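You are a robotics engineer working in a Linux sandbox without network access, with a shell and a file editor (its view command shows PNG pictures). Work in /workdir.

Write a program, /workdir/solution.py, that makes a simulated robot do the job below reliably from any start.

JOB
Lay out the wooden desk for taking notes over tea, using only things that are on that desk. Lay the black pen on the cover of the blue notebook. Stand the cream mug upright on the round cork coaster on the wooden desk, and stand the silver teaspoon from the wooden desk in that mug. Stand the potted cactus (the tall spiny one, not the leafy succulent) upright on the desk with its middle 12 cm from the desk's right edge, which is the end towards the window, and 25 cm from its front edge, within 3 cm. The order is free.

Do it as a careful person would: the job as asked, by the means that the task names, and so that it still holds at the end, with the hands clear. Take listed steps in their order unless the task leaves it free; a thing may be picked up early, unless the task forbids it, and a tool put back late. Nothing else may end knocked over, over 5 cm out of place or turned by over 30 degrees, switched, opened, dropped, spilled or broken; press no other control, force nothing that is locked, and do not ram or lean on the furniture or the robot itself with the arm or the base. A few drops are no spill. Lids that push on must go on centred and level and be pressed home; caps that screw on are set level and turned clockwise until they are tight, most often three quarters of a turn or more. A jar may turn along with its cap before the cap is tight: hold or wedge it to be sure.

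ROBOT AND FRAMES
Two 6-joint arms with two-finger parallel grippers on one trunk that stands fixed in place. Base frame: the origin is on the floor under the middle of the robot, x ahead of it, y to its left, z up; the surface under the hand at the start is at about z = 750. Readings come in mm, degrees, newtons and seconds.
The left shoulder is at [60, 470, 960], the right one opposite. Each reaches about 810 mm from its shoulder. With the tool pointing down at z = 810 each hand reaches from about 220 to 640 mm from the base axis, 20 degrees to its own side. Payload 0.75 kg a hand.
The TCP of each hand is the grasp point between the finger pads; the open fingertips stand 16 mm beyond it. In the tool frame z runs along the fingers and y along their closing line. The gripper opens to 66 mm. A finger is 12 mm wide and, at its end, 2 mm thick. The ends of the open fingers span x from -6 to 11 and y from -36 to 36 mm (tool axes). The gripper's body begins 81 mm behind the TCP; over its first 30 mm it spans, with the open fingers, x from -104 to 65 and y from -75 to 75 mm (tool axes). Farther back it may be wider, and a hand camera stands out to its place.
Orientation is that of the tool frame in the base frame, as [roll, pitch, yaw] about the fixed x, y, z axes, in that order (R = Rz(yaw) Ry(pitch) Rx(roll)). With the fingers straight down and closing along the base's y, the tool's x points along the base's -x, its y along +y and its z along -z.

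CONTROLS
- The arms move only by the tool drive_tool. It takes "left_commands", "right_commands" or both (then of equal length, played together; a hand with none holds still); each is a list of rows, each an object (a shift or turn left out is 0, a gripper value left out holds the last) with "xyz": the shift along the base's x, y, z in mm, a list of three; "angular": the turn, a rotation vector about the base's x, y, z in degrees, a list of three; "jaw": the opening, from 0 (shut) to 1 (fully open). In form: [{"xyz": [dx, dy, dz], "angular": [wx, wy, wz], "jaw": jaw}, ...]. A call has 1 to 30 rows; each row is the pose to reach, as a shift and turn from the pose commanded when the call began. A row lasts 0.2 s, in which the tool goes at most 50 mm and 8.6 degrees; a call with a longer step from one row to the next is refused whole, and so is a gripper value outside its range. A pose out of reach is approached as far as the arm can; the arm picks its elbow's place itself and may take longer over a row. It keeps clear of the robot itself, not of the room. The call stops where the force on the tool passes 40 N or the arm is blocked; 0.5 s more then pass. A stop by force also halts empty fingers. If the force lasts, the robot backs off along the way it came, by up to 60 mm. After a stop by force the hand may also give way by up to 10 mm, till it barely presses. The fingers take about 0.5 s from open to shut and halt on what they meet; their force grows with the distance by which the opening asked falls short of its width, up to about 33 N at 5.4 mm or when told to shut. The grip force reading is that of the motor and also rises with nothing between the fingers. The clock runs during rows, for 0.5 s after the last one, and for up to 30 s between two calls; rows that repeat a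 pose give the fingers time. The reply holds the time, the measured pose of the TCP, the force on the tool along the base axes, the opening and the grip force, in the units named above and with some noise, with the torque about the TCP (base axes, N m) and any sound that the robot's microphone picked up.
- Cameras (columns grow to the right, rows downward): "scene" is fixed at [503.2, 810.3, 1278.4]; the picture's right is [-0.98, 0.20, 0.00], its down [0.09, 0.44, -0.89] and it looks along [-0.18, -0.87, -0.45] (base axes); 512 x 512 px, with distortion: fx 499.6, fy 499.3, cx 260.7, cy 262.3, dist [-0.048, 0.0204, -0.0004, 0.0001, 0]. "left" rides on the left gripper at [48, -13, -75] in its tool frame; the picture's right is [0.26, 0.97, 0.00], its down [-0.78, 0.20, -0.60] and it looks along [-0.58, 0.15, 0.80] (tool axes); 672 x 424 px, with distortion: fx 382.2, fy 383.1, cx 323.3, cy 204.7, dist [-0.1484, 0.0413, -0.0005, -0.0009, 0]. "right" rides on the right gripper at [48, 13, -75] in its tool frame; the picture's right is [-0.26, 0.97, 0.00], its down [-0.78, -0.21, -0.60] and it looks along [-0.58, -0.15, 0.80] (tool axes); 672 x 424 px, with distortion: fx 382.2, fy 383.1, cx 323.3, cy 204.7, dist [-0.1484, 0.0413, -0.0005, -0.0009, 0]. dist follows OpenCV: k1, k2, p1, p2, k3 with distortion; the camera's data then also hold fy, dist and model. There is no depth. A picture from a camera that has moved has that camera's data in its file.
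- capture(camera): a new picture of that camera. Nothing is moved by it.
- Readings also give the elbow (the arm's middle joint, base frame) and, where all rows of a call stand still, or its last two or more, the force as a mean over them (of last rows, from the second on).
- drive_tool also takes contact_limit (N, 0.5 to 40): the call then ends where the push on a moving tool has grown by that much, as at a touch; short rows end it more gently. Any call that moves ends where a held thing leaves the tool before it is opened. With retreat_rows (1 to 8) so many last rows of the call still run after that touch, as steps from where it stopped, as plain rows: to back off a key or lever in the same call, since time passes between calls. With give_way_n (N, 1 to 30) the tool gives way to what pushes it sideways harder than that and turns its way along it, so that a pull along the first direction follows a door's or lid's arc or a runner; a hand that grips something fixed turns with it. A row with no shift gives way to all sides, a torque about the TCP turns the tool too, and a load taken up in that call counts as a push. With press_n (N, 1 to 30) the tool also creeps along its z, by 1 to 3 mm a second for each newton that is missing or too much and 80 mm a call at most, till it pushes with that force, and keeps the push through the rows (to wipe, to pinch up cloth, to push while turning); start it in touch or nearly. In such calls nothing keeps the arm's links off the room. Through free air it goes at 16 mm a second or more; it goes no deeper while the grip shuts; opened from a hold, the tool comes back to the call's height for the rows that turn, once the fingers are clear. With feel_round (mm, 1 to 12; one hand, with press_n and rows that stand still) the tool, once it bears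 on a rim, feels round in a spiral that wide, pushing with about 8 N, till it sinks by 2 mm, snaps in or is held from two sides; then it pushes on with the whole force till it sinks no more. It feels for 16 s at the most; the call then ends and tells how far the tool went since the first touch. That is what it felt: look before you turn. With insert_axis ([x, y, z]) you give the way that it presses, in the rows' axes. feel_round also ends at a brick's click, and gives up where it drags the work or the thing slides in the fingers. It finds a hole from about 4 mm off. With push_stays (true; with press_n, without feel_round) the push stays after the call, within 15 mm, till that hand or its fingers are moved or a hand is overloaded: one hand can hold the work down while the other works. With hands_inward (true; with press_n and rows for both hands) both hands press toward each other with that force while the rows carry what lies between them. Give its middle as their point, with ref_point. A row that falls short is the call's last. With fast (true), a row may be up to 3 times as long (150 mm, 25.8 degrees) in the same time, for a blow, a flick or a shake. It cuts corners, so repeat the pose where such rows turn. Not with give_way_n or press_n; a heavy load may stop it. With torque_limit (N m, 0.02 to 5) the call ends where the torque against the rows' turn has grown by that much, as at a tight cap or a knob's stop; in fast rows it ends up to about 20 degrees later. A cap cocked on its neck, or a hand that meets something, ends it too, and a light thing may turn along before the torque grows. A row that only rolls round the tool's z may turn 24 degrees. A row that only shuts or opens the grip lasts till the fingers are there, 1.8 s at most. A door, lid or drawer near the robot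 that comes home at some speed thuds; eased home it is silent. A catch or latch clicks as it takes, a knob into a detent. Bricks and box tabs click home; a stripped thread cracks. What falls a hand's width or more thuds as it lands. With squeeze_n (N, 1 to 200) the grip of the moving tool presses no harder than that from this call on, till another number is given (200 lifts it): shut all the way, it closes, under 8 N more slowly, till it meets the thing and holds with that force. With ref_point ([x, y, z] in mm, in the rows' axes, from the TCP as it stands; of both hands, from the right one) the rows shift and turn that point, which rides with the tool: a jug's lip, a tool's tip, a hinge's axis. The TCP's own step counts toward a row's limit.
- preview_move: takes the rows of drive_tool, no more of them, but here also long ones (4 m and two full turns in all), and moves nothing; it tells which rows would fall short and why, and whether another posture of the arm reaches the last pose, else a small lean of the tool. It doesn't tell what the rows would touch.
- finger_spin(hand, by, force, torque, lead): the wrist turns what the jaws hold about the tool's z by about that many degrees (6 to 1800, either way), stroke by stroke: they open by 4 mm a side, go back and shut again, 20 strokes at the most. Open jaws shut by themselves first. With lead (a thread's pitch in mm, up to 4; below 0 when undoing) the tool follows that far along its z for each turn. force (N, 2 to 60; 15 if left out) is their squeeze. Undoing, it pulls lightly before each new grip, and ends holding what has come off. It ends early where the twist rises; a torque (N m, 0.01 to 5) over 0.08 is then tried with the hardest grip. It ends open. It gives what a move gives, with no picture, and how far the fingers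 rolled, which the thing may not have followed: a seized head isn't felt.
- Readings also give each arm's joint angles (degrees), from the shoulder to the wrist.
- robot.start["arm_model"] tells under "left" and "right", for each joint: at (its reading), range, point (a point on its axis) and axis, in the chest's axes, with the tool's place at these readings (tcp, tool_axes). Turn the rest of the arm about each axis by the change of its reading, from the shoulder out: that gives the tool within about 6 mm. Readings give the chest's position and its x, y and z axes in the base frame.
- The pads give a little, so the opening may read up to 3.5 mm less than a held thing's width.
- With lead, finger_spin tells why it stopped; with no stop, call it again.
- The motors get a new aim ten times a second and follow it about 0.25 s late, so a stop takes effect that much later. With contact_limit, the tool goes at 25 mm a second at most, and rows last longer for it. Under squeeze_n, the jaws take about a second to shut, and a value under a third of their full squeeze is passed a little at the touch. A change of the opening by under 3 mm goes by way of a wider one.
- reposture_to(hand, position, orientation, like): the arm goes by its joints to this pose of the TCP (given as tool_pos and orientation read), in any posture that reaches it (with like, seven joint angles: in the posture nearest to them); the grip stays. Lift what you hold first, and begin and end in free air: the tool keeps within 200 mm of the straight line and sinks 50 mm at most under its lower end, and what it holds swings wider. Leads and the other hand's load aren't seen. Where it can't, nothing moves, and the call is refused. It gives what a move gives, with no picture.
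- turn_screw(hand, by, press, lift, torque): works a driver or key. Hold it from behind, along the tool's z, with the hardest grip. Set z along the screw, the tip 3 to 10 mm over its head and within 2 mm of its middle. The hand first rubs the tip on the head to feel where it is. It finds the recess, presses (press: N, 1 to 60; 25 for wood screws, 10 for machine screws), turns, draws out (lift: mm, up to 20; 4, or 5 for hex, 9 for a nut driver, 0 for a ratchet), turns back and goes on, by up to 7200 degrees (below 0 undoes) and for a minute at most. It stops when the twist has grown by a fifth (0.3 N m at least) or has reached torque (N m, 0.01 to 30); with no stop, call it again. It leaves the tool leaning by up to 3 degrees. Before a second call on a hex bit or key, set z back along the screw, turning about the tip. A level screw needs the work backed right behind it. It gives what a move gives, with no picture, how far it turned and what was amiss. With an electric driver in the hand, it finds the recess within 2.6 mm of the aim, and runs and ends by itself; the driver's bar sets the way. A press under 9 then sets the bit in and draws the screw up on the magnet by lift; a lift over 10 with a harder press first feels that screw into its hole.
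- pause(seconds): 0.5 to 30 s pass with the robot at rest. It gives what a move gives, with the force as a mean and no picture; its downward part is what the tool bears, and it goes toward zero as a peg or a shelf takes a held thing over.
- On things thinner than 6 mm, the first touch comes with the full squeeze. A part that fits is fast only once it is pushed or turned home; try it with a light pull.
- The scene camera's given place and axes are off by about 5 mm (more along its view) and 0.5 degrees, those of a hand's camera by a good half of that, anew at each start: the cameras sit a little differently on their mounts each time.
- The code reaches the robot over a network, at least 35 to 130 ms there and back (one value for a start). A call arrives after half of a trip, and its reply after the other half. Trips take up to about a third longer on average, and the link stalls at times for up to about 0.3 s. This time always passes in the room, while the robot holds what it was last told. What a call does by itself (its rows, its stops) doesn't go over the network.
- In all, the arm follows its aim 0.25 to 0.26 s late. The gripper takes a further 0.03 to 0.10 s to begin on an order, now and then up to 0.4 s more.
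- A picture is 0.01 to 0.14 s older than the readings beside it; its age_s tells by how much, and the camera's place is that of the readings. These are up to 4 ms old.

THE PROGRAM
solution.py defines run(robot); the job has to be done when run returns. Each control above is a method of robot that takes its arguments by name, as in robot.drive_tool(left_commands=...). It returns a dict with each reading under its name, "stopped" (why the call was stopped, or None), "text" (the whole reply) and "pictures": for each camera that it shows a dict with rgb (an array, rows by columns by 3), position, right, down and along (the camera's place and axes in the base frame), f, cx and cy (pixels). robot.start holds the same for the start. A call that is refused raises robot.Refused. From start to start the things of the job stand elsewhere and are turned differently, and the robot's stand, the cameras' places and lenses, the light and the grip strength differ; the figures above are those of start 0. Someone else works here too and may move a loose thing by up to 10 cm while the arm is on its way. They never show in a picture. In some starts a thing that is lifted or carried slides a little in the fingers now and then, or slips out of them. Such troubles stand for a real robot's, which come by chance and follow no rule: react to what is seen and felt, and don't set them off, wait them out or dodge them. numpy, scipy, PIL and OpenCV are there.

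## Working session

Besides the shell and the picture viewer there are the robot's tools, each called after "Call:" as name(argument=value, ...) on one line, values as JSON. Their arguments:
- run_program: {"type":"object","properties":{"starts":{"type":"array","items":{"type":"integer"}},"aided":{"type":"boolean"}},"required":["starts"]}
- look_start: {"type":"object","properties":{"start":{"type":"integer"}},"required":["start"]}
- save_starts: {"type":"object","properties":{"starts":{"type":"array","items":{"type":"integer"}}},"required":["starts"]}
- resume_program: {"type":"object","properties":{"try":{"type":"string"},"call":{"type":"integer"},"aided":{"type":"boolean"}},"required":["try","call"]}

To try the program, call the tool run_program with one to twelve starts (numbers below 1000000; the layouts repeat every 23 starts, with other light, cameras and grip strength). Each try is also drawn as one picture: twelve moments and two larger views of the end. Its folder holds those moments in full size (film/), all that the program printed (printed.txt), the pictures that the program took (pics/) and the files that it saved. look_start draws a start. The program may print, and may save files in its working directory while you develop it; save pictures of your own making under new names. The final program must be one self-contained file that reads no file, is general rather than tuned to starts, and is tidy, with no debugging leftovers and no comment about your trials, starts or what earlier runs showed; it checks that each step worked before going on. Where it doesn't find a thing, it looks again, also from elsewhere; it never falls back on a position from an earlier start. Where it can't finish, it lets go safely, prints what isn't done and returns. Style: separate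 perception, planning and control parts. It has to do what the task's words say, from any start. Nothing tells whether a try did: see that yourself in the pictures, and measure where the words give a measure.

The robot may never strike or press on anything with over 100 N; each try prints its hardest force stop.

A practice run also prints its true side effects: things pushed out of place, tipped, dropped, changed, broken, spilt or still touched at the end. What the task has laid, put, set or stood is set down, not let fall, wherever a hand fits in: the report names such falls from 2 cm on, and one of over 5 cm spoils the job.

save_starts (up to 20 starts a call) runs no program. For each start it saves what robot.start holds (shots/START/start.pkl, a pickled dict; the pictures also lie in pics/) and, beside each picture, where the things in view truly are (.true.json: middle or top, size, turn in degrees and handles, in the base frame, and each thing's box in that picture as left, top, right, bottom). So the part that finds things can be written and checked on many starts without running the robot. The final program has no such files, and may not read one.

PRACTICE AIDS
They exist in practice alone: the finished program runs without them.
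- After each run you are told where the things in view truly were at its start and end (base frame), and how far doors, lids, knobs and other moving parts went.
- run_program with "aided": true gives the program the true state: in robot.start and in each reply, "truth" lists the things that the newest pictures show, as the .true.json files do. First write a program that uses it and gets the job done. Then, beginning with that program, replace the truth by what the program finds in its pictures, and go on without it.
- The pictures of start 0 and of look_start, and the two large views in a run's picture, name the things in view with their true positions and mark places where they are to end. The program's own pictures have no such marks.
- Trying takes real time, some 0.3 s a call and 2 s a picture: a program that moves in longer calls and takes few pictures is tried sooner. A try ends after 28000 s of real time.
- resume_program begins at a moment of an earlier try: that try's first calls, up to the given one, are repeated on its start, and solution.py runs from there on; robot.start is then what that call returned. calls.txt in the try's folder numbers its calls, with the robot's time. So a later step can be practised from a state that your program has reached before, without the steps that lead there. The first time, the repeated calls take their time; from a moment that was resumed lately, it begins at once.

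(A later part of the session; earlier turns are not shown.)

```bash
cd /workdir && cat src/p0_head.py src/p1_kin.py src/p2_view.py
```

```text
"""Lays out the desk: pen on the notebook, mug on the coaster, teaspoon in the mug, cactus in its place.

Parts: geometry and kinematics, perception, planning, control, and the job itself.
Lengths are in mm and angles in radians unless a name says otherwise; places are in the base frame.
"""
import contextlib
import copy
import itertools
import re
from collections import namedtuple

import cv2
import numpy as np
from scipy.spatial.transform import Rotation

HANDS = ("left", "right")
DESK_Z = 750.0
rad = np.radians


# ======================================================================================================
# Geometry and kinematics
# ======================================================================================================

SHOULDER = {"left": np.array([60.0, 470.0, 960.0]), "right": np.array([60.0, -470.0, 960.0])}
UPPER_ARM, UPPER_ARM_BEND = np.hypot(300, 59.55), np.arctan2(59.55, 300)
FOREARM, HAND_LENGTH = 300.0, 199.7
JOINT_RANGE = rad([[-175, -104, 2, -175, -105, -175], [175, 70, 178, 175, 126, 175]])
FULL_GAP, FINGERTIP = 66.0, 16.0
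TRUNK_LOW, TRUNK_HIGH = np.array([-150.0, -610.0, 773.0]), np.array([171.0, 610.0, 833.0])
UP = np.array([0.0, 0.0, 1.0])


def turn(axis, angle):
    """Rotation matrices about axis 0, 1 or 2 for an array of angles."""
    c, s = np.cos(angle), np.sin(angle)
    i, j = (axis + 1) % 3, (axis + 2) % 3
    m = np.zeros(np.shape(angle) + (3, 3))
    m[..., axis, axis] = 1
    m[..., i, i], m[..., i, j], m[..., j, i], m[..., j, j] = c, -s, s, c
    return m


def frame(axes=np.eye(3), origin=(0, 0, 0)):
    """Homogeneous transforms from arrays of rotations and origins."""
    axes, origin = np.asarray(axes, float), np.asarray(origin, float)
    m = np.zeros(np.broadcast_shapes(axes.shape[:-2], origin.shape[:-1]) + (4, 4))
    m[..., :3, :3], m[..., :3, 3], m[..., 3, 3] = axes, origin, 1
    return m


def upright(x, y, yaw=0.0, z=DESK_Z):
    return frame(turn(2, yaw), np.stack(np.broadcast_arrays(x, y, z), -1))


def shifted(pose, shift):
    return frame(pose[..., :3, :3], pose[..., :3, 3] + shift)


def transform(pose, points):
    return np.asarray(points, float) @ np.swapaxes(pose[..., :3, :3], -1, -2) + pose[..., None, :3, 3]


def inverse(pose):
    return np.linalg.inv(pose)


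def yaw_of(pose):
    return np.arctan2(pose[1, 0], pose[0, 0])


def points_down(pose):
    return pose[2, 0] < -0.5


def norm(vectors):
    return np.sqrt(np.sum(np.square(vectors), -1))


def unit(vectors):
    return vectors / np.maximum(norm(vectors), 1e-9)[..., None]


def turn_between(a, b):
    """Rotation vector, in base axes, that takes pose a to pose b."""
    return Rotation.from_matrix(b[..., :3, :3] @ np.swapaxes(a[..., :3, :3], -1, -2)).as_rotvec()


def tool_axes(heading, tilt, roll=0.0):
    """Fingers down, leaning by tilt so that they point toward heading, then rolled about themselves."""
    return turn(2, heading) @ turn(1, -np.asarray(tilt)) @ np.diag([-1.0, 1.0, -1.0]) @ turn(2, roll)


def combinations(*choices):
    """Every combination of the given values, as one flat array for each argument."""
    return [a.ravel() for a in np.meshgrid(*[np.asarray(c, float) for c in choices], indexing="ij")]


def ring(radius, z, count=24):
    a = np.arange(count) * 2 * np.pi / count
    return np.stack([radius * np.cos(a), radius * np.sin(a), np.full(count, float(z))], -1)


def box_corners(low, high):
    return np.array(list(itertools.product(*zip(low, high))), float)


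class ArmModel:
    """Kinematics of one arm in terms of its joint readings, given its shoulder's frame and the joints' zero errors."""

    def __init__(self, shoulder, zeros=0.0):
        self.shoulder, self.zeros = shoulder, zeros

    def chain(self, joints):
        """Elbow, wrist and tool pose for an array of joint vectors."""
        q = np.moveaxis(joints + self.zeros, -1, 0)
        waist = self.shoulder[:3, :3] @ turn(2, q[0])
        elbow = self.shoulder[:3, 3] + (waist @ turn(1, q[1] + UPPER_ARM_BEND))[..., 2] * UPPER_ARM
        forearm = waist @ turn(1, q[1] + q[2])
        wrist = elbow + forearm[..., 2] * FOREARM
        axes = forearm @ turn(2, q[3]) @ turn(1, q[4]) @ turn(2, q[5])
        return elbow, wrist, frame(axes, wrist + axes[..., 2] * HAND_LENGTH)

    def pose(self, joints):
        return self.chain(joints)[2]

    def solve(self, pose):
        """Joint vectors (elbow up, wrist bent forward) for an array of tool poses; NaN where out of reach."""
        pose = inverse(self.shoulder) @ pose
        wrist = pose[..., :3, 3] - pose[..., :3, 2] * HAND_LENGTH
        reach = norm(wrist)
        with np.errstate(invalid="ignore"):
            bend = np.arccos((reach ** 2 - UPPER_ARM ** 2 - FOREARM ** 2) / (2 * UPPER_ARM * FOREARM))
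        waist = np.arctan2(wrist[..., 1], wrist[..., 0])
        lean = np.arccos(wrist[..., 2] / reach) - np.arctan2(FOREARM * np.sin(bend), UPPER_ARM + FOREARM * np.cos(bend))
        m = np.swapaxes(turn(2, waist) @ turn(1, lean + bend), -1, -2) @ pose[..., :3, :3]
        q = [waist, lean - UPPER_ARM_BEND, bend + UPPER_ARM_BEND, np.arctan2(m[..., 1, 2], m[..., 0, 2]),
             np.arccos(np.clip(m[..., 2, 2], -1, 1)), np.arctan2(m[..., 2, 1], -m[..., 2, 0])]
        return np.stack(q, -1) - self.zeros


NOMINAL_ARM = {hand: ArmModel(frame(origin=SHOULDER[hand])) for hand in HANDS}


def read_pose(reply, hand):
    axes = Rotation.from_euler("xyz", reply[hand + "_orientation"], degrees=True).as_matrix()
    return frame(axes, reply[hand + "_tool_pos"])


def read_joints(reply, hand, pose=None):
    """An arm's joint vector; the reading of its tool's pose is finer than those of the joints, unless it is stretched."""
    mirror = 1 if hand == "right" else -1
    coarse = rad(np.delete(reply[hand + "_joint angles"], 2)) * (mirror, 1, 1, mirror, 1, mirror)
    fine = NOMINAL_ARM[hand].solve(read_pose(reply, hand) if pose is None else pose)
    return fine if np.allclose(fine, coarse, atol=rad(3)) else coarse


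def finger_corners(gap, side):
    """Corners of the hull of one finger in the tool frame."""
    corners = np.array([(-2.1, 0, 16), (8.9, 0, 16), (-2.1, 2, 16), (8.9, 2, 16),
                        (-25, 2, -50), (27, 2, -50), (-15, 31, -45), (19, 31, -45)], float)
    corners[:, 1] = side * (corners[:, 1] + gap / 2)
    return corners


# ======================================================================================================
# Perception: pictures and self-calibration
# ======================================================================================================

def ramp(value, low, high):
    return np.clip((value - low) / (high - low), 0, 1)


def blur(image, sigma):
    return cv2.GaussianBlur(image, (0, 0), sigma)


def stated_pose(picture):
    u, _, v = np.linalg.svd(np.array([picture["right"], picture["down"], picture["along"]], float).T)
    return frame(u @ v, picture["position"])


class Grid:
    """A level raster: rows run along the base's x and columns along its y."""

    def __init__(self, low, high, step):
        self.low, self.step = np.array(low, float), step
        self.shape = tuple(int(n) for n in np.ceil((np.array(high) - self.low) / step))

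    def place(self, cells):
        return self.low + np.asarray(cells) * self.step

    def places(self):
        return self.place(np.moveaxis(np.indices(self.shape), 0, -1))

    def cell(self, places):
        return (np.asarray(places)[..., :2] - self.low) / self.step


class View:
    """One picture without lens distortion, the pose of its camera, and the pixels that show the room."""

    def __init__(self, camera, picture):
        self.camera, self.joints = camera, None
        self.pose = self.stated = stated_pose(picture)
        rgb = np.asarray(picture["rgb"], np.uint8)
        lens = np.array([[picture["f"], 0, picture["cx"]], [0, picture.get("fy", picture["f"]), picture["cy"]], [0, 0, 1]])
        border = (np.array(rgb.shape[1::-1]) * 0.07).astype(int)
        self.size = tuple(int(n) for n in np.array(rgb.shape[1::-1]) + 2 * border)
        self.lens = lens.copy()
        self.lens[:2, 2] += border
        distortion = np.asarray(picture.get("dist", np.zeros(5)), float)
        maps = cv2.initUndistortRectifyMap(lens, distortion, None, self.lens, self.size, cv2.CV_32FC1)
        self.rgb = cv2.remap(rgb, *maps, cv2.INTER_CUBIC, borderMode=cv2.BORDER_REPLICATE)
        self.clear = cv2.remap(np.full(rgb.shape[:2], 255, np.uint8), *maps, cv2.INTER_NEAREST)

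    @property
    def eye(self):
        return self.pose[:3, 3]

    def project(self, points):
        """Pixels of points; those behind the camera land far outside the picture."""
        seen = (points - self.eye) @ (self.pose[:3, :3] @ self.lens.T)
        return np.where(seen[..., 2:] > 1, seen[..., :2] / np.maximum(seen[..., 2:], 1), -1e4)

    def sample(self, image, pixels):
        """Values of an image of this view at pixels; zero outside it."""
        flat = np.clip(pixels, -9, 9999).reshape(-1, 2).astype(np.float32)
        padded = np.pad(flat, ((0, -len(flat) % 256), (0, 0))).reshape(-1, 256, 2)
        values = cv2.remap(image, padded, None, cv2.INTER_LINEAR)
        return values.reshape((-1,) + image.shape[2:])[:len(flat)].reshape(pixels.shape[:-1] + image.shape[2:])

    def on_plane(self, image, origin, row_step, column_step, shape):
        """An image of this view as it falls on a raster in space."""
        mapping = self.lens @ self.pose[:3, :3].T @ np.array([column_step, row_step, origin - self.eye]).T
        flat = cv2.warpPerspective(image, mapping, shape[::-1], flags=cv2.INTER_LINEAR | cv2.WARP_INVERSE_MAP)
        rows, columns = np.arange(shape[0])[:, None], np.arange(shape[1])
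        flat[mapping[2, 0] * columns < 1 - mapping[2, 1] * rows - mapping[2, 2]] = 0
        return flat

    def from_above(self, image, grid, z):
        return self.on_plane(image, np.append(grid.low, z), (grid.step, 0, 0), (0, grid.step, 0), grid.shape)

    def cover(self, corners, margin=0):
        """Mask of the pixels behind the convex hull of some points."""
        depth = (corners - self.eye) @ self.pose[:3, 2] - 5
        front, back = np.nonzero((depth[:, None] > 0) & (depth[None] <= 0))
        share = (depth[front] / (depth[front] - depth[back]))[:, None]
        points = np.vstack([corners[depth > 0], corners[front] + share * (corners[back] - corners[front])])
        mask = np.zeros(self.size[::-1], np.uint8)
        if len(points):
            hull = cv2.convexHull(np.round(self.project(points)).astype(np.int32))
            cv2.fillPoly(mask, [hull], 255)
            if margin:
                cv2.polylines(mask, [hull], True, 255, 2 * margin)
        return mask > 0

    def hide(self, corners, margin):
        self.clear[self.cover(corners, margin)] = 0

    def hide_spheres(self, spheres):
        seen = transform(inverse(self.pose), spheres[:, :3])
        for pixel, centre, radius in zip(self.project(spheres[:, :3]), seen, spheres[:, 3] + 6):
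            if centre[2] > max(radius, 0.4 * norm(centre)):
                size = self.lens[0, 0] * radius * norm(centre) / centre[2] ** 2
                cv2.circle(self.clear, (int(pixel[0]), int(pixel[1])), int(size), 0, -1)

    def without(self, things):
        """The clear pixels that show neither the trunk nor one of these things."""
        clear = self.clear.copy()
        for hull in [box_corners(TRUNK_LOW - [8, 8, 2], TRUNK_HIGH + 8)] + [h for t in things for h in t.hulls()]:
            clear[self.cover(hull, 3)] = 0
        return clear

    def shades(self, sigma=0.8):
        """Log brightness, redness (red over green) and yellowness (green over blue) of every pixel."""
        red, green, blue = cv2.split(np.log(blur(self.rgb.astype(np.float32), sigma) + 6))
        return cv2.merge([(red + green + blue) / 3, red - green, green - blue])


Grain = namedtuple("Grain", "view pose texture mask")


class Calibration:
    """Learns the joints' zero errors and how the cameras sit, by matching the desk's grain between views."""

    GRID = Grid((110, -620), (850, 600), 1.0)
    PATCH = 20
    ARM_SPREAD = np.r_[rad([0.8, 0.5, 0.5, 2.5, 2.5, 3]),   # joint zeros
                       2, 2, 5, rad([0.3, 0.3, 0.3]),       # the camera on its mount
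                       6, 4, 1.5, rad([0.3, 0.3, 0.01])]    # the arm on the trunk
    SPREAD = np.r_[ARM_SPREAD, ARM_SPREAD, 4, 4, 8, rad([0.4] * 3)]
    SLOT = {"left": np.arange(18), "right": np.arange(18, 36), "scene": np.arange(36, 42)}

    def __init__(self, start):
        self.stated_mount = {h: inverse(read_pose(start, h)) @ stated_pose(start["pictures"][h]) for h in HANDS}
        self.errors = np.zeros(len(self.SPREAD))
        self.views, self.matches = [], []

    def arm(self, hand, nudge=0.0):
        errors = self.errors[self.SLOT[hand]] + nudge
        return ArmModel(frame(origin=SHOULDER[hand]) @ self._slip(errors[12:]), errors[:6])

    def mount(self, hand):
        """Pose of a hand's camera in its tool frame."""
        return self.stated_mount[hand] @ self._slip(self.errors[self.SLOT[hand][6:12]])

    @staticmethod
    def _slip(errors):
        return frame(Rotation.from_rotvec(errors[3:]).as_matrix(), errors[:3])

    def camera_pose(self, view, nudge=0.0):
        errors = self.errors[self.SLOT[view.camera]] + nudge
        if view.camera == "scene":
            return view.stated @ self._slip(errors)
        return self.arm(view.camera, nudge).pose(view.joints) @ self.stated_mount[view.camera] @ self._slip(errors[6:12])

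    def learn(self, views):
        """Calibrates afresh from these views, with ever narrower searches."""
        self.views = list(views)
        self._rematch(45, 44, (20, 12, 8, 5, 3, 2, 1.5, 1))
        self._rematch(12, 36, (3, 2, 1, 0.7))
        self.polish()

    def polish(self, things=()):
        """A last narrow round, in which the things known by now are not taken for desk."""
        self._rematch(5, 30, (1, 0.5, 0.4, 0.4), things)

    def extend(self, view, things):
        """Takes one more view into the calibration, so that it also holds at that posture."""
        grain = self._grain(view, things)
        self.views.append(view)
        self.matches += [m for other in self.grains for m in self._match(grain, other, 6, 24)]
        self._adjust((2, 1, 0.5, 0.4))

    def _rematch(self, reach, spacing, tolerances, things=()):
        self.grains = [self._grain(view, things) for view in self.views]
        self.matches = [m for a, b in itertools.combinations(self.grains, 2) for m in self._match(a, b, reach, spacing)]
        self._adjust(tolerances)

    def _grain(self, view, things):
        """The view's bare wood on the desk plane, as texture of even contrast."""
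        shades = view.shades(2.0)
        wood = (view.without(things) > 0) & (shades[..., 1] > 0.16) & (shades[..., 2] > 0.12)
        wood = cv2.erode(wood.astype(np.uint8) * 255, np.ones((7, 7), np.uint8))
        mask = (view.from_above(wood, self.GRID, DESK_Z) > 250).astype(np.float32)
        grey = np.log(view.from_above(view.rgb.sum(-1, dtype=np.float32), self.GRID, DESK_Z) + 12)

        def smooth(image, sigma):
            return blur(image * mask, sigma) / (blur(mask, sigma) + 1e-4)

        grain = smooth(grey, 0.9) - smooth(grey, 3.5)
        return Grain(view, view.pose, grain * mask / np.sqrt(smooth(grain * grain, 6) + 1e-5), mask > 0)

    def _match(self, first, second, reach, spacing):
        """Rays of two views that meet on the same patches of wood, and in which directions each patch is telling."""
        half, wide = self.PATCH, self.PATCH + reach
        shared = cv2.blur(np.float32(first.mask & second.mask), (2 * half + 1,) * 2)
        cells_a, cells_b, weights = [], [], []
        for row, column in np.argwhere(shared[wide:-wide:spacing, wide:-wide:spacing] > 0.8) * spacing + wide:
            patch = first.texture[row - half:row + half + 1, column - half:column + half + 1]
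            window = second.texture[row - wide:row + wide + 1, column - wide:column + wide + 1]
            likeness = cv2.matchTemplate(window, patch, cv2.TM_CCORR) / (np.sum(patch * patch) + 1)
            _, best, _, (j, i) = cv2.minMaxLoc(likeness)
            if best < 0.42 or min(i, j) < 1 or max(i, j) >= 2 * reach:
                continue
            near = likeness[i - 1:i + 2, j - 1:j + 2].astype(float)
            twist = (near[0, 2] + near[2, 0] - near[0, 0] - near[2, 2]) / 4
            curve = np.array([[3 * best - near[:, 1].sum(), twist], [twist, 3 * best - near[1].sum()]])
            sharpness, directions = np.linalg.eigh(curve)
            if sharpness[0] <= 1e-4:
                continue
            fine = np.linalg.solve(curve, [near[2, 1] - near[0, 1], near[1, 2] - near[1, 0]]) / 2
            cells_a.append((row, column))
            cells_b.append(np.array([row + i, column + j]) - reach + np.clip(fine, -1, 1))
            weights.append(np.sqrt(sharpness / sharpness[1])[:, None] * directions.T)
        if len(weights) < 3:
            return []
        rays = [transform(inverse(grain.pose), np.c_[self.GRID.place(cells), np.full(len(cells), DESK_Z)])
                for grain, cells in ((first, cells_a), (second, cells_b))]
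        return [((first.view, rays[0]), (second.view, rays[1]), np.array(weights))]

    def _sensitivity(self, view):
        """How the camera of a view shifts and turns with each of the errors."""
        slot = self.SLOT[view.camera]
        nudged = np.array([self.camera_pose(view, nudge) for nudge in np.eye(len(slot)) * 1e-5])
        motion = np.zeros((6, len(self.errors)))
        motion[:, slot] = np.c_[nudged[:, :3, 3] - view.eye, turn_between(view.pose, nudged)].T / 1e-5
        return motion

    @staticmethod
    def _land(view, rays):
        """Where rays meet the desk, and how that changes as the camera shifts and turns."""
        rays = rays @ view.pose[:3, :3].T
        rays = rays * (DESK_Z - view.eye[2]) / rays[:, 2:]
        shift = np.concatenate([np.tile(np.eye(2), (len(rays), 1, 1)), -(rays[:, :2] / rays[:, 2:])[..., None]], 2)
        return (view.eye + rays)[:, :2], np.concatenate([shift, np.cross(rays[:, None], shift)], 2)

    def _adjust(self, tolerances):
        """Robust Gauss-Newton steps on the errors, one for each tolerance."""
        for tolerance in tolerances:
            motion = {view: self._sensitivity(view) for view in self.views}
            normal, slope = np.diag(self.SPREAD ** -2.0), self.errors / self.SPREAD ** 2
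            for a, b, weights in self.matches:
                (place_a, change_a), (place_b, change_b) = self._land(*a), self._land(*b)
                miss = np.einsum("nij,nj->ni", weights, place_a - place_b) / tolerance
                trust = 1 / (1 + np.sum(miss ** 2, 1))
                change = weights @ (change_a @ motion[a[0]] - change_b @ motion[b[0]]) / tolerance
                change = (change * trust[:, None, None]).reshape(-1, len(self.errors))
                normal += change.T @ change
                slope += change.T @ (miss * trust[:, None]).ravel()
            self.errors = self.errors - np.linalg.solve(normal, slope)
            for view in self.views:
                view.pose = self.camera_pose(view)
```

```bash
cd /workdir && cat src/p3_things.py
```

```text
# ======================================================================================================
# Perception: the things on the desk
# ======================================================================================================

class Part:
    """A convex piece of a thing: points of its hull in the thing's frame, and its colour."""

    def __init__(self, colour, points, is_round=False, crisp=True, telling=True, fringe=0.0):
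        self.colour, self.points = colour, np.array(points, float)
        self.is_round, self.crisp, self.telling, self.fringe = is_round, crisp, telling, fringe


def lathe(colour, profile, **traits):
    return Part(colour, np.vstack([ring(radius, z, 40) for radius, z in profile]), is_round=True, **traits)


def block(colour, low, high):
    return Part(colour, box_corners(low, high))


def strip(colour, stations, **traits):
    """A piece that is symmetric about the xz plane, given as (x, half width, z)."""
    return Part(colour, [(x, side * half, z) for x, half, z in stations for side in (-1, 1)], **traits)


MUG_RADIUS, MUG_WALL, MUG_FLOOR, MUG_HEIGHT = 39.0, 4.0, 7.0, 95.0
SPOON_TIP = np.array([70.0, 0.0, 9.0])
MUG_HANDLE_LINE = np.array([(44 + 28 * np.cos(a), 0, 52 + 28 * np.sin(a)) for a in rad(np.arange(-75, 76, 15))])
COASTER_HEIGHT, NOTEBOOK_HEIGHT = 6.0, 13.0
SHAPES = {
    "mug": [lathe("pale", [(34, 0), (38, 6), (MUG_RADIUS, 20), (MUG_RADIUS, MUG_HEIGHT)]),
            strip("pale", [(39, 6, 19), (62, 6, 24), (77, 6, 44), (77, 6, 62), (62, 6, 81), (39, 6, 85)],
                  crisp=False, telling=False)],
    "cactus": [lathe("pale", [(22, 0), (29.5, 57)]),
               lathe("green", [(15, 57), (16, 105), (9, 123)], crisp=False, fringe=5)],
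    "notebook": [block("blue", (-75, -105, 10), (77, 105, NOTEBOOK_HEIGHT))],
    "coaster": [lathe("cork", [(49.5, 3), (49.5, COASTER_HEIGHT)])],
    "pen": [Part("grey", [(x, y, 5 + z) for radius, at in ((3, -70), (5, -58), (5, 58), (3, 70))
                          for y, z, x in ring(radius, at, 12)])],
    "spoon": [strip("grey", [(50 + 20 * np.cos(a), 14.5 * np.sin(a), 9) for a in np.linspace(0, np.pi, 11)]),
              strip("grey", [(-70, 2, 2), (-65, 4.5, 2), (-50, 4.5, 3), (-20, 2.8, 7), (20, 1.8, 13)])],
}
THIN = ("pen", "spoon")
CACTUS_ON_ITS_SIDE = frame(turn(1, rad(82.5)), (0, 0, 22))
YAWS = {"notebook": rad(np.arange(0, 180, 5)), "pen": rad(np.arange(0, 180, 4)), "spoon": rad(np.arange(0, 360, 4))}


class Thing:
    """A thing at a pose, with how well the pictures bear that out (support) and how much of it they show (seen)."""

    def __init__(self, name, pose, parts=None, support=0.0, seen=0.0):
        self.name, self.pose, self.parts = name, pose, parts or SHAPES[name]
        self.support, self.seen, self.score = support, seen, 0.0

    @property
    def place(self):
        return self.pose[:3, 3]

    @property
    def is_upright(self):
        return self.pose[2, 2] > 0.97

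    def hulls(self):
        return [transform(self.pose, part.points) for part in self.parts]


def colour_evidence(shades, colour):
    """How much each pixel looks like a colour, from 0 to 1."""
    bright, red, yellow = np.moveaxis(shades, -1, 0)
    if colour == "shiny":
        return np.ones_like(bright)
    if colour == "wood":
        return ramp(red, 0.14, 0.27) * ramp(yellow, 0.1, 0.3)
    if colour == "cork":
        return ramp(red, 0.04, 0.1) * ramp(red, 0.29, 0.2) * ramp(yellow - red, 0.03, 0.11) * ramp(bright, 3.2, 4.4)
    if colour == "blue":
        return ramp(yellow, -0.08, -0.22) * ramp(bright, 3.3, 3.9)
    if colour == "green":
        return ramp(yellow - red, 0.2, 0.36) * ramp(red, -0.05, -0.16) * ramp(yellow, -0.06, 0.04)
    if colour == "pale":
        return ramp(red, 0.17, 0.1) * ramp(red, -0.2, -0.12) * ramp(yellow - red, 0.0, 0.1) * ramp(bright, 2.6, 4.4)
    return ramp(red, 0.25, 0.08) * ramp(yellow, -0.35, -0.12)


class Sight:
    """A view made ready for finding things in it, with the known things that stand in the way left out."""

    def __init__(self, view, cast=0.0):
        self.view, self.shades, self.clear = view, view.shades() - np.float32(cast), view.without(())

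    def leave_out(self, things):
        self.clear = self.view.without(things)

    def shows(self, pixels):
        return self.view.sample(self.clear, pixels) > 250

    def evidence(self, pixels, colour):
        return colour_evidence(self.view.sample(self.shades, pixels), colour)


def mosaic(sights, colour, grid, z):
    """Mean evidence of a colour on a level grid, and the number of views of each cell."""
    total, count = np.zeros(grid.shape, np.float32), np.zeros(grid.shape, np.float32)
    for sight in sights:
        shown = sight.view.from_above(sight.clear, grid, z) > 250
        total += shown * colour_evidence(sight.view.from_above(sight.shades, grid, z), colour)
        count += shown
    return total / np.maximum(count, 1), count


def footprint_kernels(points, step):
    """Filters for the inside of a footprint and for the bands on its two sides."""
    half = int((np.abs(points[:, :2]).max() + 14) / step) + 1
    inside = np.zeros((2 * half + 1,) * 2, np.uint8)
    hull = cv2.convexHull(np.round((points[:, 1::-1] * 0.92 / step + half) * 16).astype(np.int32))
    cv2.fillConvexPoly(inside, hull, 1, shift=4)
    away = cv2.distanceTransform(1 - inside, cv2.DIST_L2, 5) * step
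    band = (away > 2.5) & (away < 12)
    across = np.linalg.eigh(np.cov(points[:, :2].T))[1][:, 0]
    side = np.tensordot(across, np.indices(inside.shape) - half, 1) > 0
    return [(kernel / kernel.sum()).astype(np.float32) for kernel in (inside, band & side, band & ~side)]


def likely_poses(name, sights, grid, allowed, rests, count):
    """The places where the thing's colours fill its footprint and stop at its border, best first."""
    mosaics, best, best_rest = {}, np.zeros(grid.shape), np.zeros(grid.shape, int)
    for index, rest in enumerate(rests):
        scores = []
        for part in SHAPES[name]:
            points = transform(rest, part.points)
            low, high = points[:, 2].min(), points[:, 2].max()
            kernels = footprint_kernels(points, grid.step)
            for share in () if not part.telling else (0.15, 0.7) if high - low > 30 else (0.5,):
                key = part.colour, round(low + share * (high - low))
                if key not in mosaics:
                    mean, views = mosaic(sights, part.colour, grid, key[1])
                    weight = views / (views + 0.2)
                    mosaics[key] = cv2.merge([mean * weight, weight])
                inside, *bands = [cv2.filter2D(mosaics[key], -1, k, borderType=cv2.BORDER_CONSTANT) for k in kernels]
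                around = [(band[..., 0] + 0.01) / (band[..., 1] + 0.03) for band in bands]
                around = np.maximum(*around) if part.colour == "grey" else 0.35 * (around[0] + around[1])
                scores.append(np.maximum(inside[..., 0] - inside[..., 1] * around, 1e-3))
        score = np.exp(np.mean(np.log(scores), 0))
        best_rest[score > best] = index
        best = np.maximum(best, score)
    places = grid.places()
    best = best * allowed(places)
    poses = []
    while len(poses) < count and best.max() > 0.05:
        cell = np.unravel_index(best.argmax(), grid.shape)
        poses.append((best[cell], shifted(rests[best_rest[cell]], np.append(places[cell], 0))))
        best[norm(places - places[cell]) < 22] = 0
    return poses


def outline(thing, view, spacing=4.0):
    """Points along the thing's silhouette in a view, with their outward directions in the picture."""
    hulls = thing.hulls()
    flats = [view.project(hull).astype(np.float32) for hull in hulls]
    if min(flat.min() for flat in flats) < -5000:
        return np.zeros((0, 3)), np.zeros((0, 2))
    loops = [cv2.convexHull(flat, returnPoints=False).ravel() for flat in flats]
    points, normals = [], []
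    for index, part in enumerate(thing.parts):
        if not part.crisp:
            continue
        corners = hulls[index][np.append(loops[index], loops[index][0])]
        length = np.r_[0, np.cumsum(norm(np.diff(corners, axis=0)))]
        along = np.arange(0, length[-1], spacing)
        here, ahead = [np.stack([np.interp(along + d, length, c) for c in corners.T], -1) for d in (0, 0.2)]
        pixels = view.project(here)
        tangent = unit(view.project(ahead) - pixels)
        free = np.ones(len(here), bool)
        for other in set(range(len(hulls))) - {index}:
            polygon = flats[other][loops[other]]
            free &= [cv2.pointPolygonTest(polygon, (float(u), float(v)), True) < -2 for u, v in pixels]
        points.append(here[free])
        normals.append(tangent[free][:, ::-1] * [1, -1])
    return np.vstack(points), np.vstack(normals)


EDGE_OFFSETS = np.arange(-14, 14.01, 0.25)
LEVER = 70.0


def nudged(pose, pivot, move):
    """A pose after a move: three shifts along a pivot's axes and three turns about them, as mm at the lever's end."""
    return pivot @ frame(Rotation.from_rotvec(move[3:] / LEVER).as_matrix(), move[:3]) @ inverse(pivot) @ pose


def edge_profiles(thing, sight, pivot):
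    """Edge strength across each shown point of the outline, and how a move takes the point across it."""
    view = sight.view
    points, normals = outline(thing, view)
    total, pixels = len(points), view.project(points)
    shown = sight.shows(pixels + 3 * normals) & sight.shows(pixels - 3 * normals) if total else np.zeros(0, bool)
    if shown.sum() < 6:
        return None
    points, normals, pixels = points[shown], normals[shown], pixels[shown]
    scale = view.lens[0, 0] / ((points - view.eye) @ view.pose[:3, 2])
    across = pixels[:, None] + EDGE_OFFSETS[:, None] * (scale[:, None] * normals)[:, None]
    reach = (np.maximum(1.6, 0.7 * scale)[:, None] * normals)[:, None]
    inner, outer = across - reach, across + reach
    jump = norm((view.sample(sight.shades, inner) - view.sample(sight.shades, outer)) / [0.4, 0.09, 0.2])
    colour = thing.parts[0].colour
    fits = np.maximum(sight.evidence(inner, colour), sight.evidence(inner - 2.5 * normals[:, None], colour))
    strength = jump ** 2 / (1 + jump ** 2) * (0.25 + 0.75 * fits) * sight.shows(outer) * sight.shows(inner)
    axes = list(pivot[:3, :3].T)
    motions = axes + [np.cross(axis, points - pivot[:3, 3]) / LEVER for axis in axes]
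    slopes = np.stack([np.sum((view.project(points + m) - pixels) * normals, 1) / scale for m in motions], -1)
    return strength, slopes, np.sqrt(np.minimum(scale, 2.5)), len(points) / total


class Edges:
    """The edges that the pictures show round a thing's outline."""

    def __init__(self, thing, sights, pivot):
        profiles = [p for p in (edge_profiles(thing, sight, pivot) for sight in sights) if p]
        self.seen = sum(p[3] for p in profiles)
        if profiles:
            self.strength, self.slopes, self.weights = [np.concatenate([p[k] for p in profiles]) for k in range(3)]

    def support(self, moves):
        """How well the outline lies on edges after each of some small moves."""
        if not self.seen:
            return np.zeros(len(moves))
        columns = np.clip(np.round((moves @ self.slopes.T - EDGE_OFFSETS[0]) * 4).astype(int), 0, len(EDGE_OFFSETS) - 1)
        return self.strength[np.arange(len(self.strength)), columns] @ self.weights / self.weights.sum()


def fit_outline(thing, sights):
    """Shifts and turns a resting thing till its outline lies on edges in the pictures."""
    turns = not thing.parts[0].is_round or not thing.is_upright
    for span in (9.0, 3.0, 1.2):
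        pivot, steps = frame(origin=thing.place), np.linspace(-span, span, 13)
        edges = Edges(thing, sights, pivot)
        moves = np.stack(combinations(steps, steps, [0], [0], [0], steps[::2] / 2 if turns else [0]), -1)
        support = edges.support(moves)
        best = moves[np.argmax(support - 1e-3 * norm(moves))]
        thing = Thing(thing.name, nudged(thing.pose, pivot, best), thing.parts, support.max(), edges.seen)
    return thing


PLAY_IN_GRIP = np.array([6.0, 2.0, 6.0, 3.5, 6.0, 3.5])


def fit_in_grip(thing, tool, sights):
    """Shifts and turns a held thing, as far as the fingers let it, till its outline lies on edges."""
    random, done = np.random.default_rng(0), np.zeros(6)
    for narrowing in (1.0, 0.4):
        edges, best, spread = Edges(thing, sights, tool), np.zeros(6), np.diag(PLAY_IN_GRIP * narrowing) ** 2
        for _ in range(5):
            moves = random.multivariate_normal(best, spread, 700)
            merit = edges.support(moves) - 0.008 * norm((done + moves) / PLAY_IN_GRIP) ** 2
            elite = moves[np.argsort(-merit)[:35]]
            best, spread = elite.mean(0), 1.3 * np.cov(elite.T) + 0.01 * np.eye(6)
        done += best
        thing = Thing(thing.name, nudged(thing.pose, tool, best), thing.parts, edges.support(best[None])[0], edges.seen)
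    return thing


def find_in_grip(thing, tool, sights):
    """How a thing hangs in the fingers, in which it may have slid down and swung round."""
    pinch = tool @ frame(origin=(3, 0, 12 if thing.name in THIN else 0))
    parts = [Part("shiny", part.points) for part in thing.parts] if thing.name == "spoon" else thing.parts
    unmoved = fit_in_grip(Thing(thing.name, thing.pose, parts), pinch, sights)
    unmoved.score, fits = unmoved.support * min(unmoved.seen / 0.5, 1), [unmoved]
    swings = range(-60, 61, 6) if thing.name in THIN else range(-24, 25, 12) if unmoved.seen > 0.5 else ()
    slides = {"mug": (0, 13, 25), "cactus": (-14, 0, 14)}.get(thing.name, (0, 14))
    for swing, slide in itertools.product(rad(swings), slides):
        pose = shifted(nudged(thing.pose, pinch, np.array([0, 0, 0, 0, swing * LEVER, 0])), -slide * UP)
        fit = fit_in_grip(Thing(thing.name, pose, parts), pinch, sights)
        fit.score = fit.support * min(fit.seen / max(unmoved.seen, 0.7), 1) ** 0.5 - 0.08
        fits.append(fit)
    note("in grip", [(round(f.support, 2), round(f.seen, 2), round(np.degrees(norm(turn_between(f.pose, thing.pose)))), round(norm(f.place - thing.place))) for f in [unmoved] + sorted([f for f in fits if norm(f.place - unmoved.place) + 70 * norm(turn_between(f.pose, unmoved.pose)) > 16], key=lambda f: -f.score)[:2]])
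    return max(fits, key=lambda fit: fit.score)


def turn_to_handle(mug, sights, expected_yaw):
    """The upright mug's pose, turned so that its handle lies where the pictures show it."""
    yaws = rad(np.arange(0, 360, 3))
    poses = upright(*mug.place[:2], yaws, mug.place[2])
    line, left, right = [transform(poses, MUG_HANDLE_LINE + [0, y, 0]) for y in (0, 16, -16)]
    votes = np.zeros(len(yaws)) if expected_yaw is None else 0.5 * np.cos(yaws - expected_yaw)
    for sight in sights:
        view = sight.view
        pixels = view.project(line)
        shown = sight.shows(pixels) & (view.sample(view.cover(mug.hulls()[0], 3).astype(np.uint8), pixels) == 0)
        beside = np.minimum(sight.evidence(view.project(left), "pale"), sight.evidence(view.project(right), "pale"))
        votes += np.sum(shown * (sight.evidence(pixels, "pale") - np.maximum(beside, 0.3)), 1)
    return poses[np.argmax(votes + np.roll(votes, 1) + np.roll(votes, -1))]


def candidates(name, sights, grid, allowed, z=DESK_Z, expected=None):
    """Matches for a thing that rests at height z within a grid, best first."""
    poses = likely_poses(name, sights, grid, allowed, upright(0, 0, YAWS.get(name, np.zeros(1)), z), 3)
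    if name == "cactus":
        poses += likely_poses(name, sights, grid, allowed, upright(0, 0, rad(np.arange(0, 360, 10)), z) @ CACTUS_ON_ITS_SIDE, 2)
    if expected is not None:
        poses.append((0.25, expected))
    found = []
    for likeness, pose in poses:
        thing = fit_outline(Thing(name, pose, [part for part in SHAPES[name] if part.telling]), sights)
        if name == "mug":
            thing.pose = turn_to_handle(thing, sights, None if expected is None else yaw_of(expected))
        thing.parts, thing.score = SHAPES[name], thing.support * np.sqrt(likeness) * min(thing.seen / 0.6, 1)
        thing.score *= 1 if thing.is_upright else 0.8
        found.append(thing)
    return sorted(found, key=lambda thing: -thing.score)


def spoon_poses_in(mug, headings, leans, tip_offsets, tip_height):
    """Poses of the spoon with its bowl down in the mug, the bowl's tip off the middle toward heading."""
    axes = turn(2, headings) @ turn(1, np.pi / 2 - leans)
    tips = mug.place + turn(2, headings)[..., 0] * tip_offsets[:, None] + tip_height * UP
    return frame(axes, tips) @ frame(origin=-SPOON_TIP)


def stands_out(middle, left, right, contrast):
    """How much shades differ in the same way from those on both sides, from 0 to 1."""
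    ridge = np.sum((middle - left) * (middle - right) / np.square(contrast), -1).clip(0) ** 2
    return ridge / (1 + ridge)


def rim_breaks(centre, sight):
    """For each second degree round the mug's rim, how much it looks crossed by something."""
    pixels = sight.view.project(centre + [ring(MUG_RADIUS - inset, 0, 180) for inset in (1, 2, 3)])
    shades, shown = sight.view.sample(sight.shades, pixels).mean(0), sight.shows(pixels[1])
    return np.where(shown, stands_out(shades, np.roll(shades, 6, 0), np.roll(shades, -6, 0), (0.15, 0.05, 0.07)), 0.3)


def spoon_votes(rim, poses, sights):
    """How well a thin line along each pose's x shows in the mug's opening, across its rim and beyond it."""
    along = np.arange(-32, 56, 3)
    line, beside = transform(poses, np.outer(along, (1, 0, 0))), np.interp(along, (-15, 30), (6.5, 4.2))[:, None]
    total, count, breaks = 0.0, 0.0, []
    for sight in sights:
        view = sight.view
        across = beside * unit(np.cross(poses[:, None, :3, 0], line - view.eye))
        points = np.array([line, line - across, line + across])
        pixels = view.project(points)
        at_rim = (points + (view.eye - points) * (rim[2] - points[..., 2:]) / (view.eye[2] - points[..., 2:]) - rim)[..., :2]
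        inside, beyond = (norm(at_rim) < MUG_RADIUS - 6).all(0), (norm(at_rim) > MUG_RADIUS + 1).all(0) & (along < 0)
        zones, shades = sight.shows(pixels).all(0) & [inside, beyond], view.sample(sight.shades, pixels)
        total += np.sum(zones * [stands_out(*shades, (0.16, 0.07, 0.12)), stands_out(*shades, (0.4, 0.1, 0.2))], -1)
        count += zones.sum(-1)
        crossing = at_rim[0, np.arange(len(line)), np.argmin(np.abs(norm(at_rim[0]) - MUG_RADIUS + 2)[:, along < 3], 1)]
        breaks.append(rim_breaks(rim, sight)[np.round(np.degrees(np.arctan2(*crossing.T[::-1])) / 2).astype(int)])
    return np.cbrt(np.prod(total / (count + 3), 0) * np.mean(breaks, 0))


def find_spoon_in(mug, sights):
    """The spoon as it would lean on the mug's rim, where the pictures bear that out best."""
    heading, swerve, lean = combinations(rad(np.arange(0, 360, 2)), rad(np.arange(-36, 37, 6)), rad(np.arange(18, 43, 3)))
    rim = mug.place + MUG_HEIGHT * UP
    poses = frame(turn(2, heading + swerve) @ turn(1, np.pi / 2 - lean), rim - 32 * turn(2, heading)[..., 0])
    votes = np.concatenate([spoon_votes(rim, some, sights) for some in np.array_split(poses, 12)])
    return Thing("spoon", poses[np.argmax(votes)] @ frame(origin=(36, 0, -5)), support=votes.max())
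```

```bash
cd /workdir && cat src/p4_room.py
```

```text
# ======================================================================================================
# Perception: the desk and what else stands on it
# ======================================================================================================

DESK_GRID = Grid((-60, -760), (940, 640), 2.0)
WOOD_SHADES = np.array([4.12, 0.3, 0.44])


class Desk:
    """The desk top: a frame at its front right corner, x along the right edge and y along the front edge."""

    DEPTH, USED_DEPTH = 840.0, 720.0

    def __init__(self, pose, edges_seen):
        self.pose, self.edges_seen = pose, edges_seen

    def local(self, places):
        return (np.asarray(places)[..., :2] - self.pose[:2, 3]) @ self.pose[:2, :2]

    def holds(self, places, margin=0.0):
        local = self.local(places)
        return (local > margin).all(-1) & (local[..., 0] < self.USED_DEPTH - margin)

    def point(self, from_front, from_right):
        return transform(self.pose, [[from_front, from_right, 0]])[0]


def desk_surface(grains):
    """Points at which several views agree on the grain, which lie on the desk, and the direction across the grain."""
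    total, squares = sum(g.texture for g in grains), sum(g.texture ** 2 for g in grains)
    count = sum(g.mask.astype(np.float32) for g in grains)
    agreement = blur((total ** 2 - squares) / np.maximum(count * (count - 1), 1), 5)
    agreed = cv2.morphologyEx(np.uint8(agreement > 0.3), cv2.MORPH_OPEN, np.ones((25, 25), np.uint8)) > 0
    slopes = np.stack([slope[agreed] for slope in np.gradient(total)])
    across = np.linalg.eigh(slopes @ slopes.T)[1][:, 1]
    return Calibration.GRID.place(np.argwhere(agreed)), np.arctan2(*(across * np.sign(across[0]))[::-1])


def colour_cast(views, points):
    """By how much one camera's views show these points of the desk off the usual shades of its wood."""
    points, shades = np.c_[points, np.full(len(points), DESK_Z)], [np.tile(WOOD_SHADES, (50, 1))]
    for sight in map(Sight, views):
        pixels = sight.view.project(points)
        shades.append(sight.view.sample(sight.shades, pixels)[sight.shows(pixels)])
    return (np.median(np.vstack(shades), 0) - WOOD_SHADES) * (1, 0.85, 0.4)


def edge_steps(sights, pose, axis, offsets):
    """How sharply the wood begins at lines that lie at offsets along one axis of a frame."""
    along = np.arange(0, 700, 4.0)
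    local = np.zeros((len(offsets), len(along), 3))
    local[..., axis], local[..., 1 - axis] = offsets[:, None], along
    total, count = np.zeros(local.shape[:2]), np.zeros(local.shape[:2])
    for sight in sights:
        over_desk = (sight.view.eye - pose[:3, 3]) @ pose[:3, axis] > offsets[:, None]
        inner, outer = [sight.view.project(transform(pose, local) + d * pose[:3, axis]) for d in (3, -3)]
        jump = sight.view.sample(sight.shades, inner) - sight.view.sample(sight.shades, outer)
        shown = sight.shows(inner) & sight.shows(outer) & over_desk
        total += shown * np.clip(jump @ [-0.15, 1, 0.5], -0.25, 0.25)
        count += shown
    steps = np.sum(total / np.maximum(count, 1), 1) / (np.sum(count > 0, 1) + 12)
    return np.convolve(steps, [0.3, 0.4, 0.3], "same")


def find_desk(grains, sights):
    """Finds the edges as the lines, just outside the grain that was seen, at which the wood ends.

    The back edge counts along with the front edge, which the trunk may hide.
    """
    points, rough_yaw = desk_surface(grains)
    fits, offsets = [], np.arange(-130, 16, 2.0)
    from_behind = frame(np.diag([-1.0, 1.0, 1.0]), (Desk.DEPTH, 0, 0))
    for yaw in rough_yaw + rad(np.arange(-2, 2.1, 0.4)):
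        axes = turn(2, yaw)[:2, :2]
        pose = upright(*axes @ np.percentile(points[::20] @ axes, 0.2, axis=0), yaw)
        steps = np.array([edge_steps(sights, pose, 0, offsets) + edge_steps(sights, pose @ from_behind, 0, -offsets),
                          edge_steps(sights, pose, 1, offsets)])
        seen = steps.max(1) > (0.12, 0.05)
        fits.append((steps.max(1).sum(), Desk(pose @ upright(*offsets[steps.argmax(1)] * seen, z=0), seen), steps.max(1)))
    note("desk", *[(f[1].pose[:2, 3], np.degrees(yaw_of(f[1].pose)).round(2), np.degrees(rough_yaw).round(2), f[2]) for f in [max(fits, key=lambda fit: fit[0])]][0])
    return max(fits, key=lambda fit: fit[0])[1]


def screen_layers(sight):
    """Three images of a view: where a screen is lit, where none is, and the pattern on the screen."""
    glow = ramp(sight.shades[..., 1], -0.12, -0.25) * ramp(sight.shades[..., 0], 4.2, 4.6) * ramp(sight.shades[..., 2], 0, -0.06)
    lit = cv2.morphologyEx(np.uint8(glow > 0.5), cv2.MORPH_OPEN, np.ones((5, 5), np.uint8))
    lit, clear = cv2.morphologyEx(lit, cv2.MORPH_CLOSE, np.ones((31, 31), np.uint8)) > 0, sight.view.clear > 0
    lit, unlit = np.float32(lit & clear), np.float32(~lit & clear)

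    def smooth(image, sigma):
        return blur(image * lit, sigma) / (blur(lit, sigma) + 1e-4)

    pattern = smooth(sight.shades[..., 0], 3) - smooth(sight.shades[..., 0], 16)
    return cv2.merge([lit, unlit, lit * pattern / np.sqrt(smooth(pattern ** 2, 20) + 1e-3)])


class ScreenPlane:
    """What the views show on an upright plane, which is the yz plane of a pose."""

    STEP, HALF_LENGTH, LOW, HIGH = 8.0, 720, 110, 350

    def __init__(self, layers, pose):
        self.pose, self.along = pose, np.arange(-self.HALF_LENGTH, self.HALF_LENGTH, self.STEP)
        origin, shape = transform(pose, [(0, -self.HALF_LENGTH, self.LOW)])[0], (int((self.HIGH - self.LOW) / self.STEP), len(self.along))
        flats = [view.on_plane(image, origin, self.STEP * UP, self.STEP * pose[:3, 1], shape)
                 for view, image in layers if (origin - view.eye) @ pose[:3, 0] > 40]
        flats = np.array(flats + [np.zeros(shape + (3,), np.float32)])
        self.lit, self.unlit, pattern = np.moveaxis(flats.sum(0), -1, 0)
        self.pairs = np.sum(self.lit * (self.lit - 1 + 2 * self.unlit), 0)
        self.agreed = np.sum(pattern ** 2 - np.sum(flats[..., 2] ** 2, 0), 0)
        self.agreement = self.agreed.sum() / (self.pairs.sum() + 800)

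    def middle(self):
        return np.average(self.along, weights=np.maximum(self.agreed, 1e-6))

    def ends(self):
        """How far the screen may go to each side: up to where the views show that it does not."""
        dark = self.along[self.unlit.sum(0) > 3 * self.lit.sum(0) + 8]
        return dark[dark < self.middle()].max(initial=-self.HALF_LENGTH), dark[dark > self.middle()].min(initial=self.HALF_LENGTH)


def find_monitor(sights, desk):
    """The monitor, as a slab on the upright plane on which the views agree best about the screen's picture."""
    layers = [(sight.view, image) for sight, image in zip(sights, map(screen_layers, sights)) if image[..., 0].sum() > 1500]
    pivot = desk.pose @ frame(origin=(250, 400, 0))
    for yaws, offsets in ((np.arange(-76, 77, 4), np.arange(80, 600, 12)), (np.arange(-4, 4.1), np.arange(-12, 13, 3))):
        yaw, offset = combinations(rad(yaws), offsets)
        planes = (ScreenPlane(layers, pose) for pose in pivot @ frame(turn(2, yaw)) @ upright(offset, 0, z=0))
        best = max(planes, key=lambda plane: plane.agreement)
        pivot = best.pose @ frame(origin=(0, best.middle(), 0))
    note("monitor", len(layers), round(best.agreement, 2), round(best.pairs.sum()), desk.local(transform(best.pose, [(0, e, 0) for e in best.ends()])).round().ravel())
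    right, left = best.ends()
    return Thing("monitor", best.pose, [block("blue", (-6, right - 12, 58), (34, left + 12, 385))], best.agreement)


def clutter_distances(sights, desk):
    """For each cell of the desk grid, the distance to the nearest part of the desk that something unknown covers."""
    wood, views = mosaic(sights, "wood", DESK_GRID, DESK_Z)
    covered = np.uint8((wood < 0.03) & (views > 0) & desk.holds(DESK_GRID.places()))
    covered = cv2.morphologyEx(covered, cv2.MORPH_OPEN, np.ones((15, 15), np.uint8))
    return cv2.distanceTransform(1 - covered, cv2.DIST_L2, 5) * DESK_GRID.step


class Scene:
    """What is known of the desk and the things on it; it is kept up to date from pictures."""

    GOOD_SCORE, GOOD_SUPPORT = 0.3, 0.42

    def __init__(self):
        self.desk = self.monitor = self.clutter = None
        self.things, self.tried_grasps = {}, []

    def fixtures(self):
        return [self.monitor] if self.monitor else []

    def on_notebook(self, places):
        pose = self.things["notebook"].pose
        return (np.abs((places[..., :2] - pose[:2, 3]) @ pose[:2, :2]) < (77, 105)).all(-1)

    def surface_under(self, name, place):
        """Height of what a thing rests on at a place."""
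        coaster = self.things.get("coaster")
        if "notebook" in self.things and name != "notebook" and self.on_notebook(place):
            return DESK_Z + NOTEBOOK_HEIGHT
        if coaster and name not in ("coaster", "notebook") and norm((place - coaster.place)[:2]) < 50:
            return DESK_Z + COASTER_HEIGHT
        return DESK_Z

    def spoon_stands(self):
        return "spoon" in self.things and points_down(self.things["spoon"].pose)

    def spoon_is_at_mug(self, reach):
        spoon, mug = self.things.get("spoon"), self.things.get("mug")
        return bool(spoon and mug) and norm((spoon.place - mug.place)[:2]) < reach

    def put(self, thing):
        """Takes note of where a thing is; a spoon that stands in the mug goes along with the mug."""
        if thing.name == "mug" and "mug" in self.things and self.spoon_stands():
            self.things["spoon"] = Thing("spoon", thing.pose @ inverse(self.things["mug"].pose) @ self.things["spoon"].pose)
        self.things[thing.name] = thing

    def _prepare(self, sights, name):
        """Leaves out of the sights whatever could hide the named thing or be taken for it."""
        others = [thing for other, thing in self.things.items() if other not in (name, "notebook", "coaster")]
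        for sight in sights:
            sight.leave_out(others + self.fixtures())

    def _search_desk(self, name, sights):
        self._prepare(sights, name)
        grid = Grid((150, -620), (860, 480), 2.0 if name in THIN else 3.0)
        found = candidates(name, sights, grid, self.desk.holds)
        if name in THIN and "notebook" in self.things:
            middle = self.things["notebook"].place[:2]
            found += candidates(name, sights, Grid(middle - 220, middle + 220, 2.0), self.on_notebook, DESK_Z + NOTEBOOK_HEIGHT)
        note("search", name, [(t.place.round(), round(t.score, 2), round(t.support, 2), round(t.seen, 2)) for t in found])
        return [thing for thing in found if thing.score > self.GOOD_SCORE]

    def take_stock(self, sights):
        """Searches the whole desk for the things that are not known."""
        for name in ("mug", "cactus", "notebook", "coaster"):
            if name not in self.things:
                self.things.update({name: thing for thing in self._search_desk(name, sights)[:1]})
        thin = [self._search_desk(name, sights) + [None] for name in THIN if name not in self.things]
        choices = [[thing for thing in choice if thing] for choice in itertools.product(*thin)]
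        apart = [c for c in choices if len(c) < 2 or abs(transform(inverse(c[0].pose), [c[1].place])[0, 1]) > 8
                 or norm(c[0].place - c[1].place) > 70]
        self.things.update({thing.name: thing for thing in max(apart, key=lambda c: sum(thing.score for thing in c))})

    def map_clutter(self, sights):
        for sight in sights:
            sight.leave_out(list(self.things.values()) + self.fixtures())
        self.clutter = clutter_distances(sights, self.desk)

    def relocate(self, name, sights, reach=125):
        """Looks for a resting thing round its last known place; tells whether it was found."""
        last = self.things[name]
        self._prepare(sights, name)
        half = reach + max(np.abs(part.points).max() for part in last.parts) + 15
        grid, z = Grid(last.place[:2] - half, last.place[:2] + half, 2.0), self.surface_under(name, last.place)

        def allowed(places):
            return self.desk.holds(places) & (norm(places - last.place[:2]) < reach)

        for _ in range(2):
            found = candidates(name, sights, grid, allowed, z, upright(*last.place[:2], yaw_of(last.pose), z))
            note("relocate", name, last.place.round(), [(t.place.round(1), round(t.score, 2), round(t.support, 2), round(t.seen, 2)) for t in found])
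            found = [thing for thing in found if thing.score > self.GOOD_SCORE
                     or norm(thing.place - last.place) < 12 and thing.support > self.GOOD_SUPPORT and thing.seen > 0.25]
            if not found:
                return False
            tried, z = z, self.surface_under(name, found[0].place)
            if z == tried:
                break
        self.put(found[0])
        return True

    def find_standing_spoon(self, sights):
        """Looks for the spoon in the mug; tells whether it stands there."""
        for sight in sights:
            sight.leave_out(self.fixtures())
        spoon = find_spoon_in(self.things["mug"], sights)
        note("standing spoon", len(sights), spoon.place, spoon.support)
        if spoon.support > self.GOOD_SUPPORT:
            self.put(spoon)
        return spoon.support > self.GOOD_SUPPORT

    def confirm(self, name, sights):
        """Trims a thing's pose by a close view that shows part of it; tells whether it is still there."""
        self._prepare(sights, name)
        last = self.things[name]
        fit = fit_outline(last, sights)
        note("confirm", name, fit.place - last.place, np.degrees(yaw_of(fit.pose @ inverse(last.pose))).round(1), round(fit.support, 2), round(fit.seen, 2))
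        if name in THIN:
            fit.pose = fit.pose @ frame(origin=((last.place - fit.place) @ fit.pose[:3, 0], 0, 0))
        if fit.support > self.GOOD_SUPPORT:
            self.put(fit)
        return fit.support > self.GOOD_SUPPORT

    def find_held(self, name, tool, sights):
        """Updates the pose of a thing in the fingers; tells whether the pictures show it there."""
        self._prepare(sights, name)
        fit = find_in_grip(self.things[name], tool, sights)
        if fit.score > self.GOOD_SUPPORT:
            self.put(Thing(name, fit.pose))
        return fit.score > self.GOOD_SUPPORT

    def gone_from_place(self, names, sights, in_view=0.6):
        """Those of the things that are not where they were, though the pictures show this much of that place."""
        gone = []
        for name in names:
            if name == "spoon" and self.spoon_stands():
                continue
            self._prepare(sights, name)
            fit = fit_outline(self.things[name], sights)
            note("still there?", name, in_view, round(fit.support, 2), round(fit.seen, 2), fit.place - self.things[name].place)
            if fit.seen > in_view and fit.support < 0.33:
                gone.append(name)
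        return gone
```

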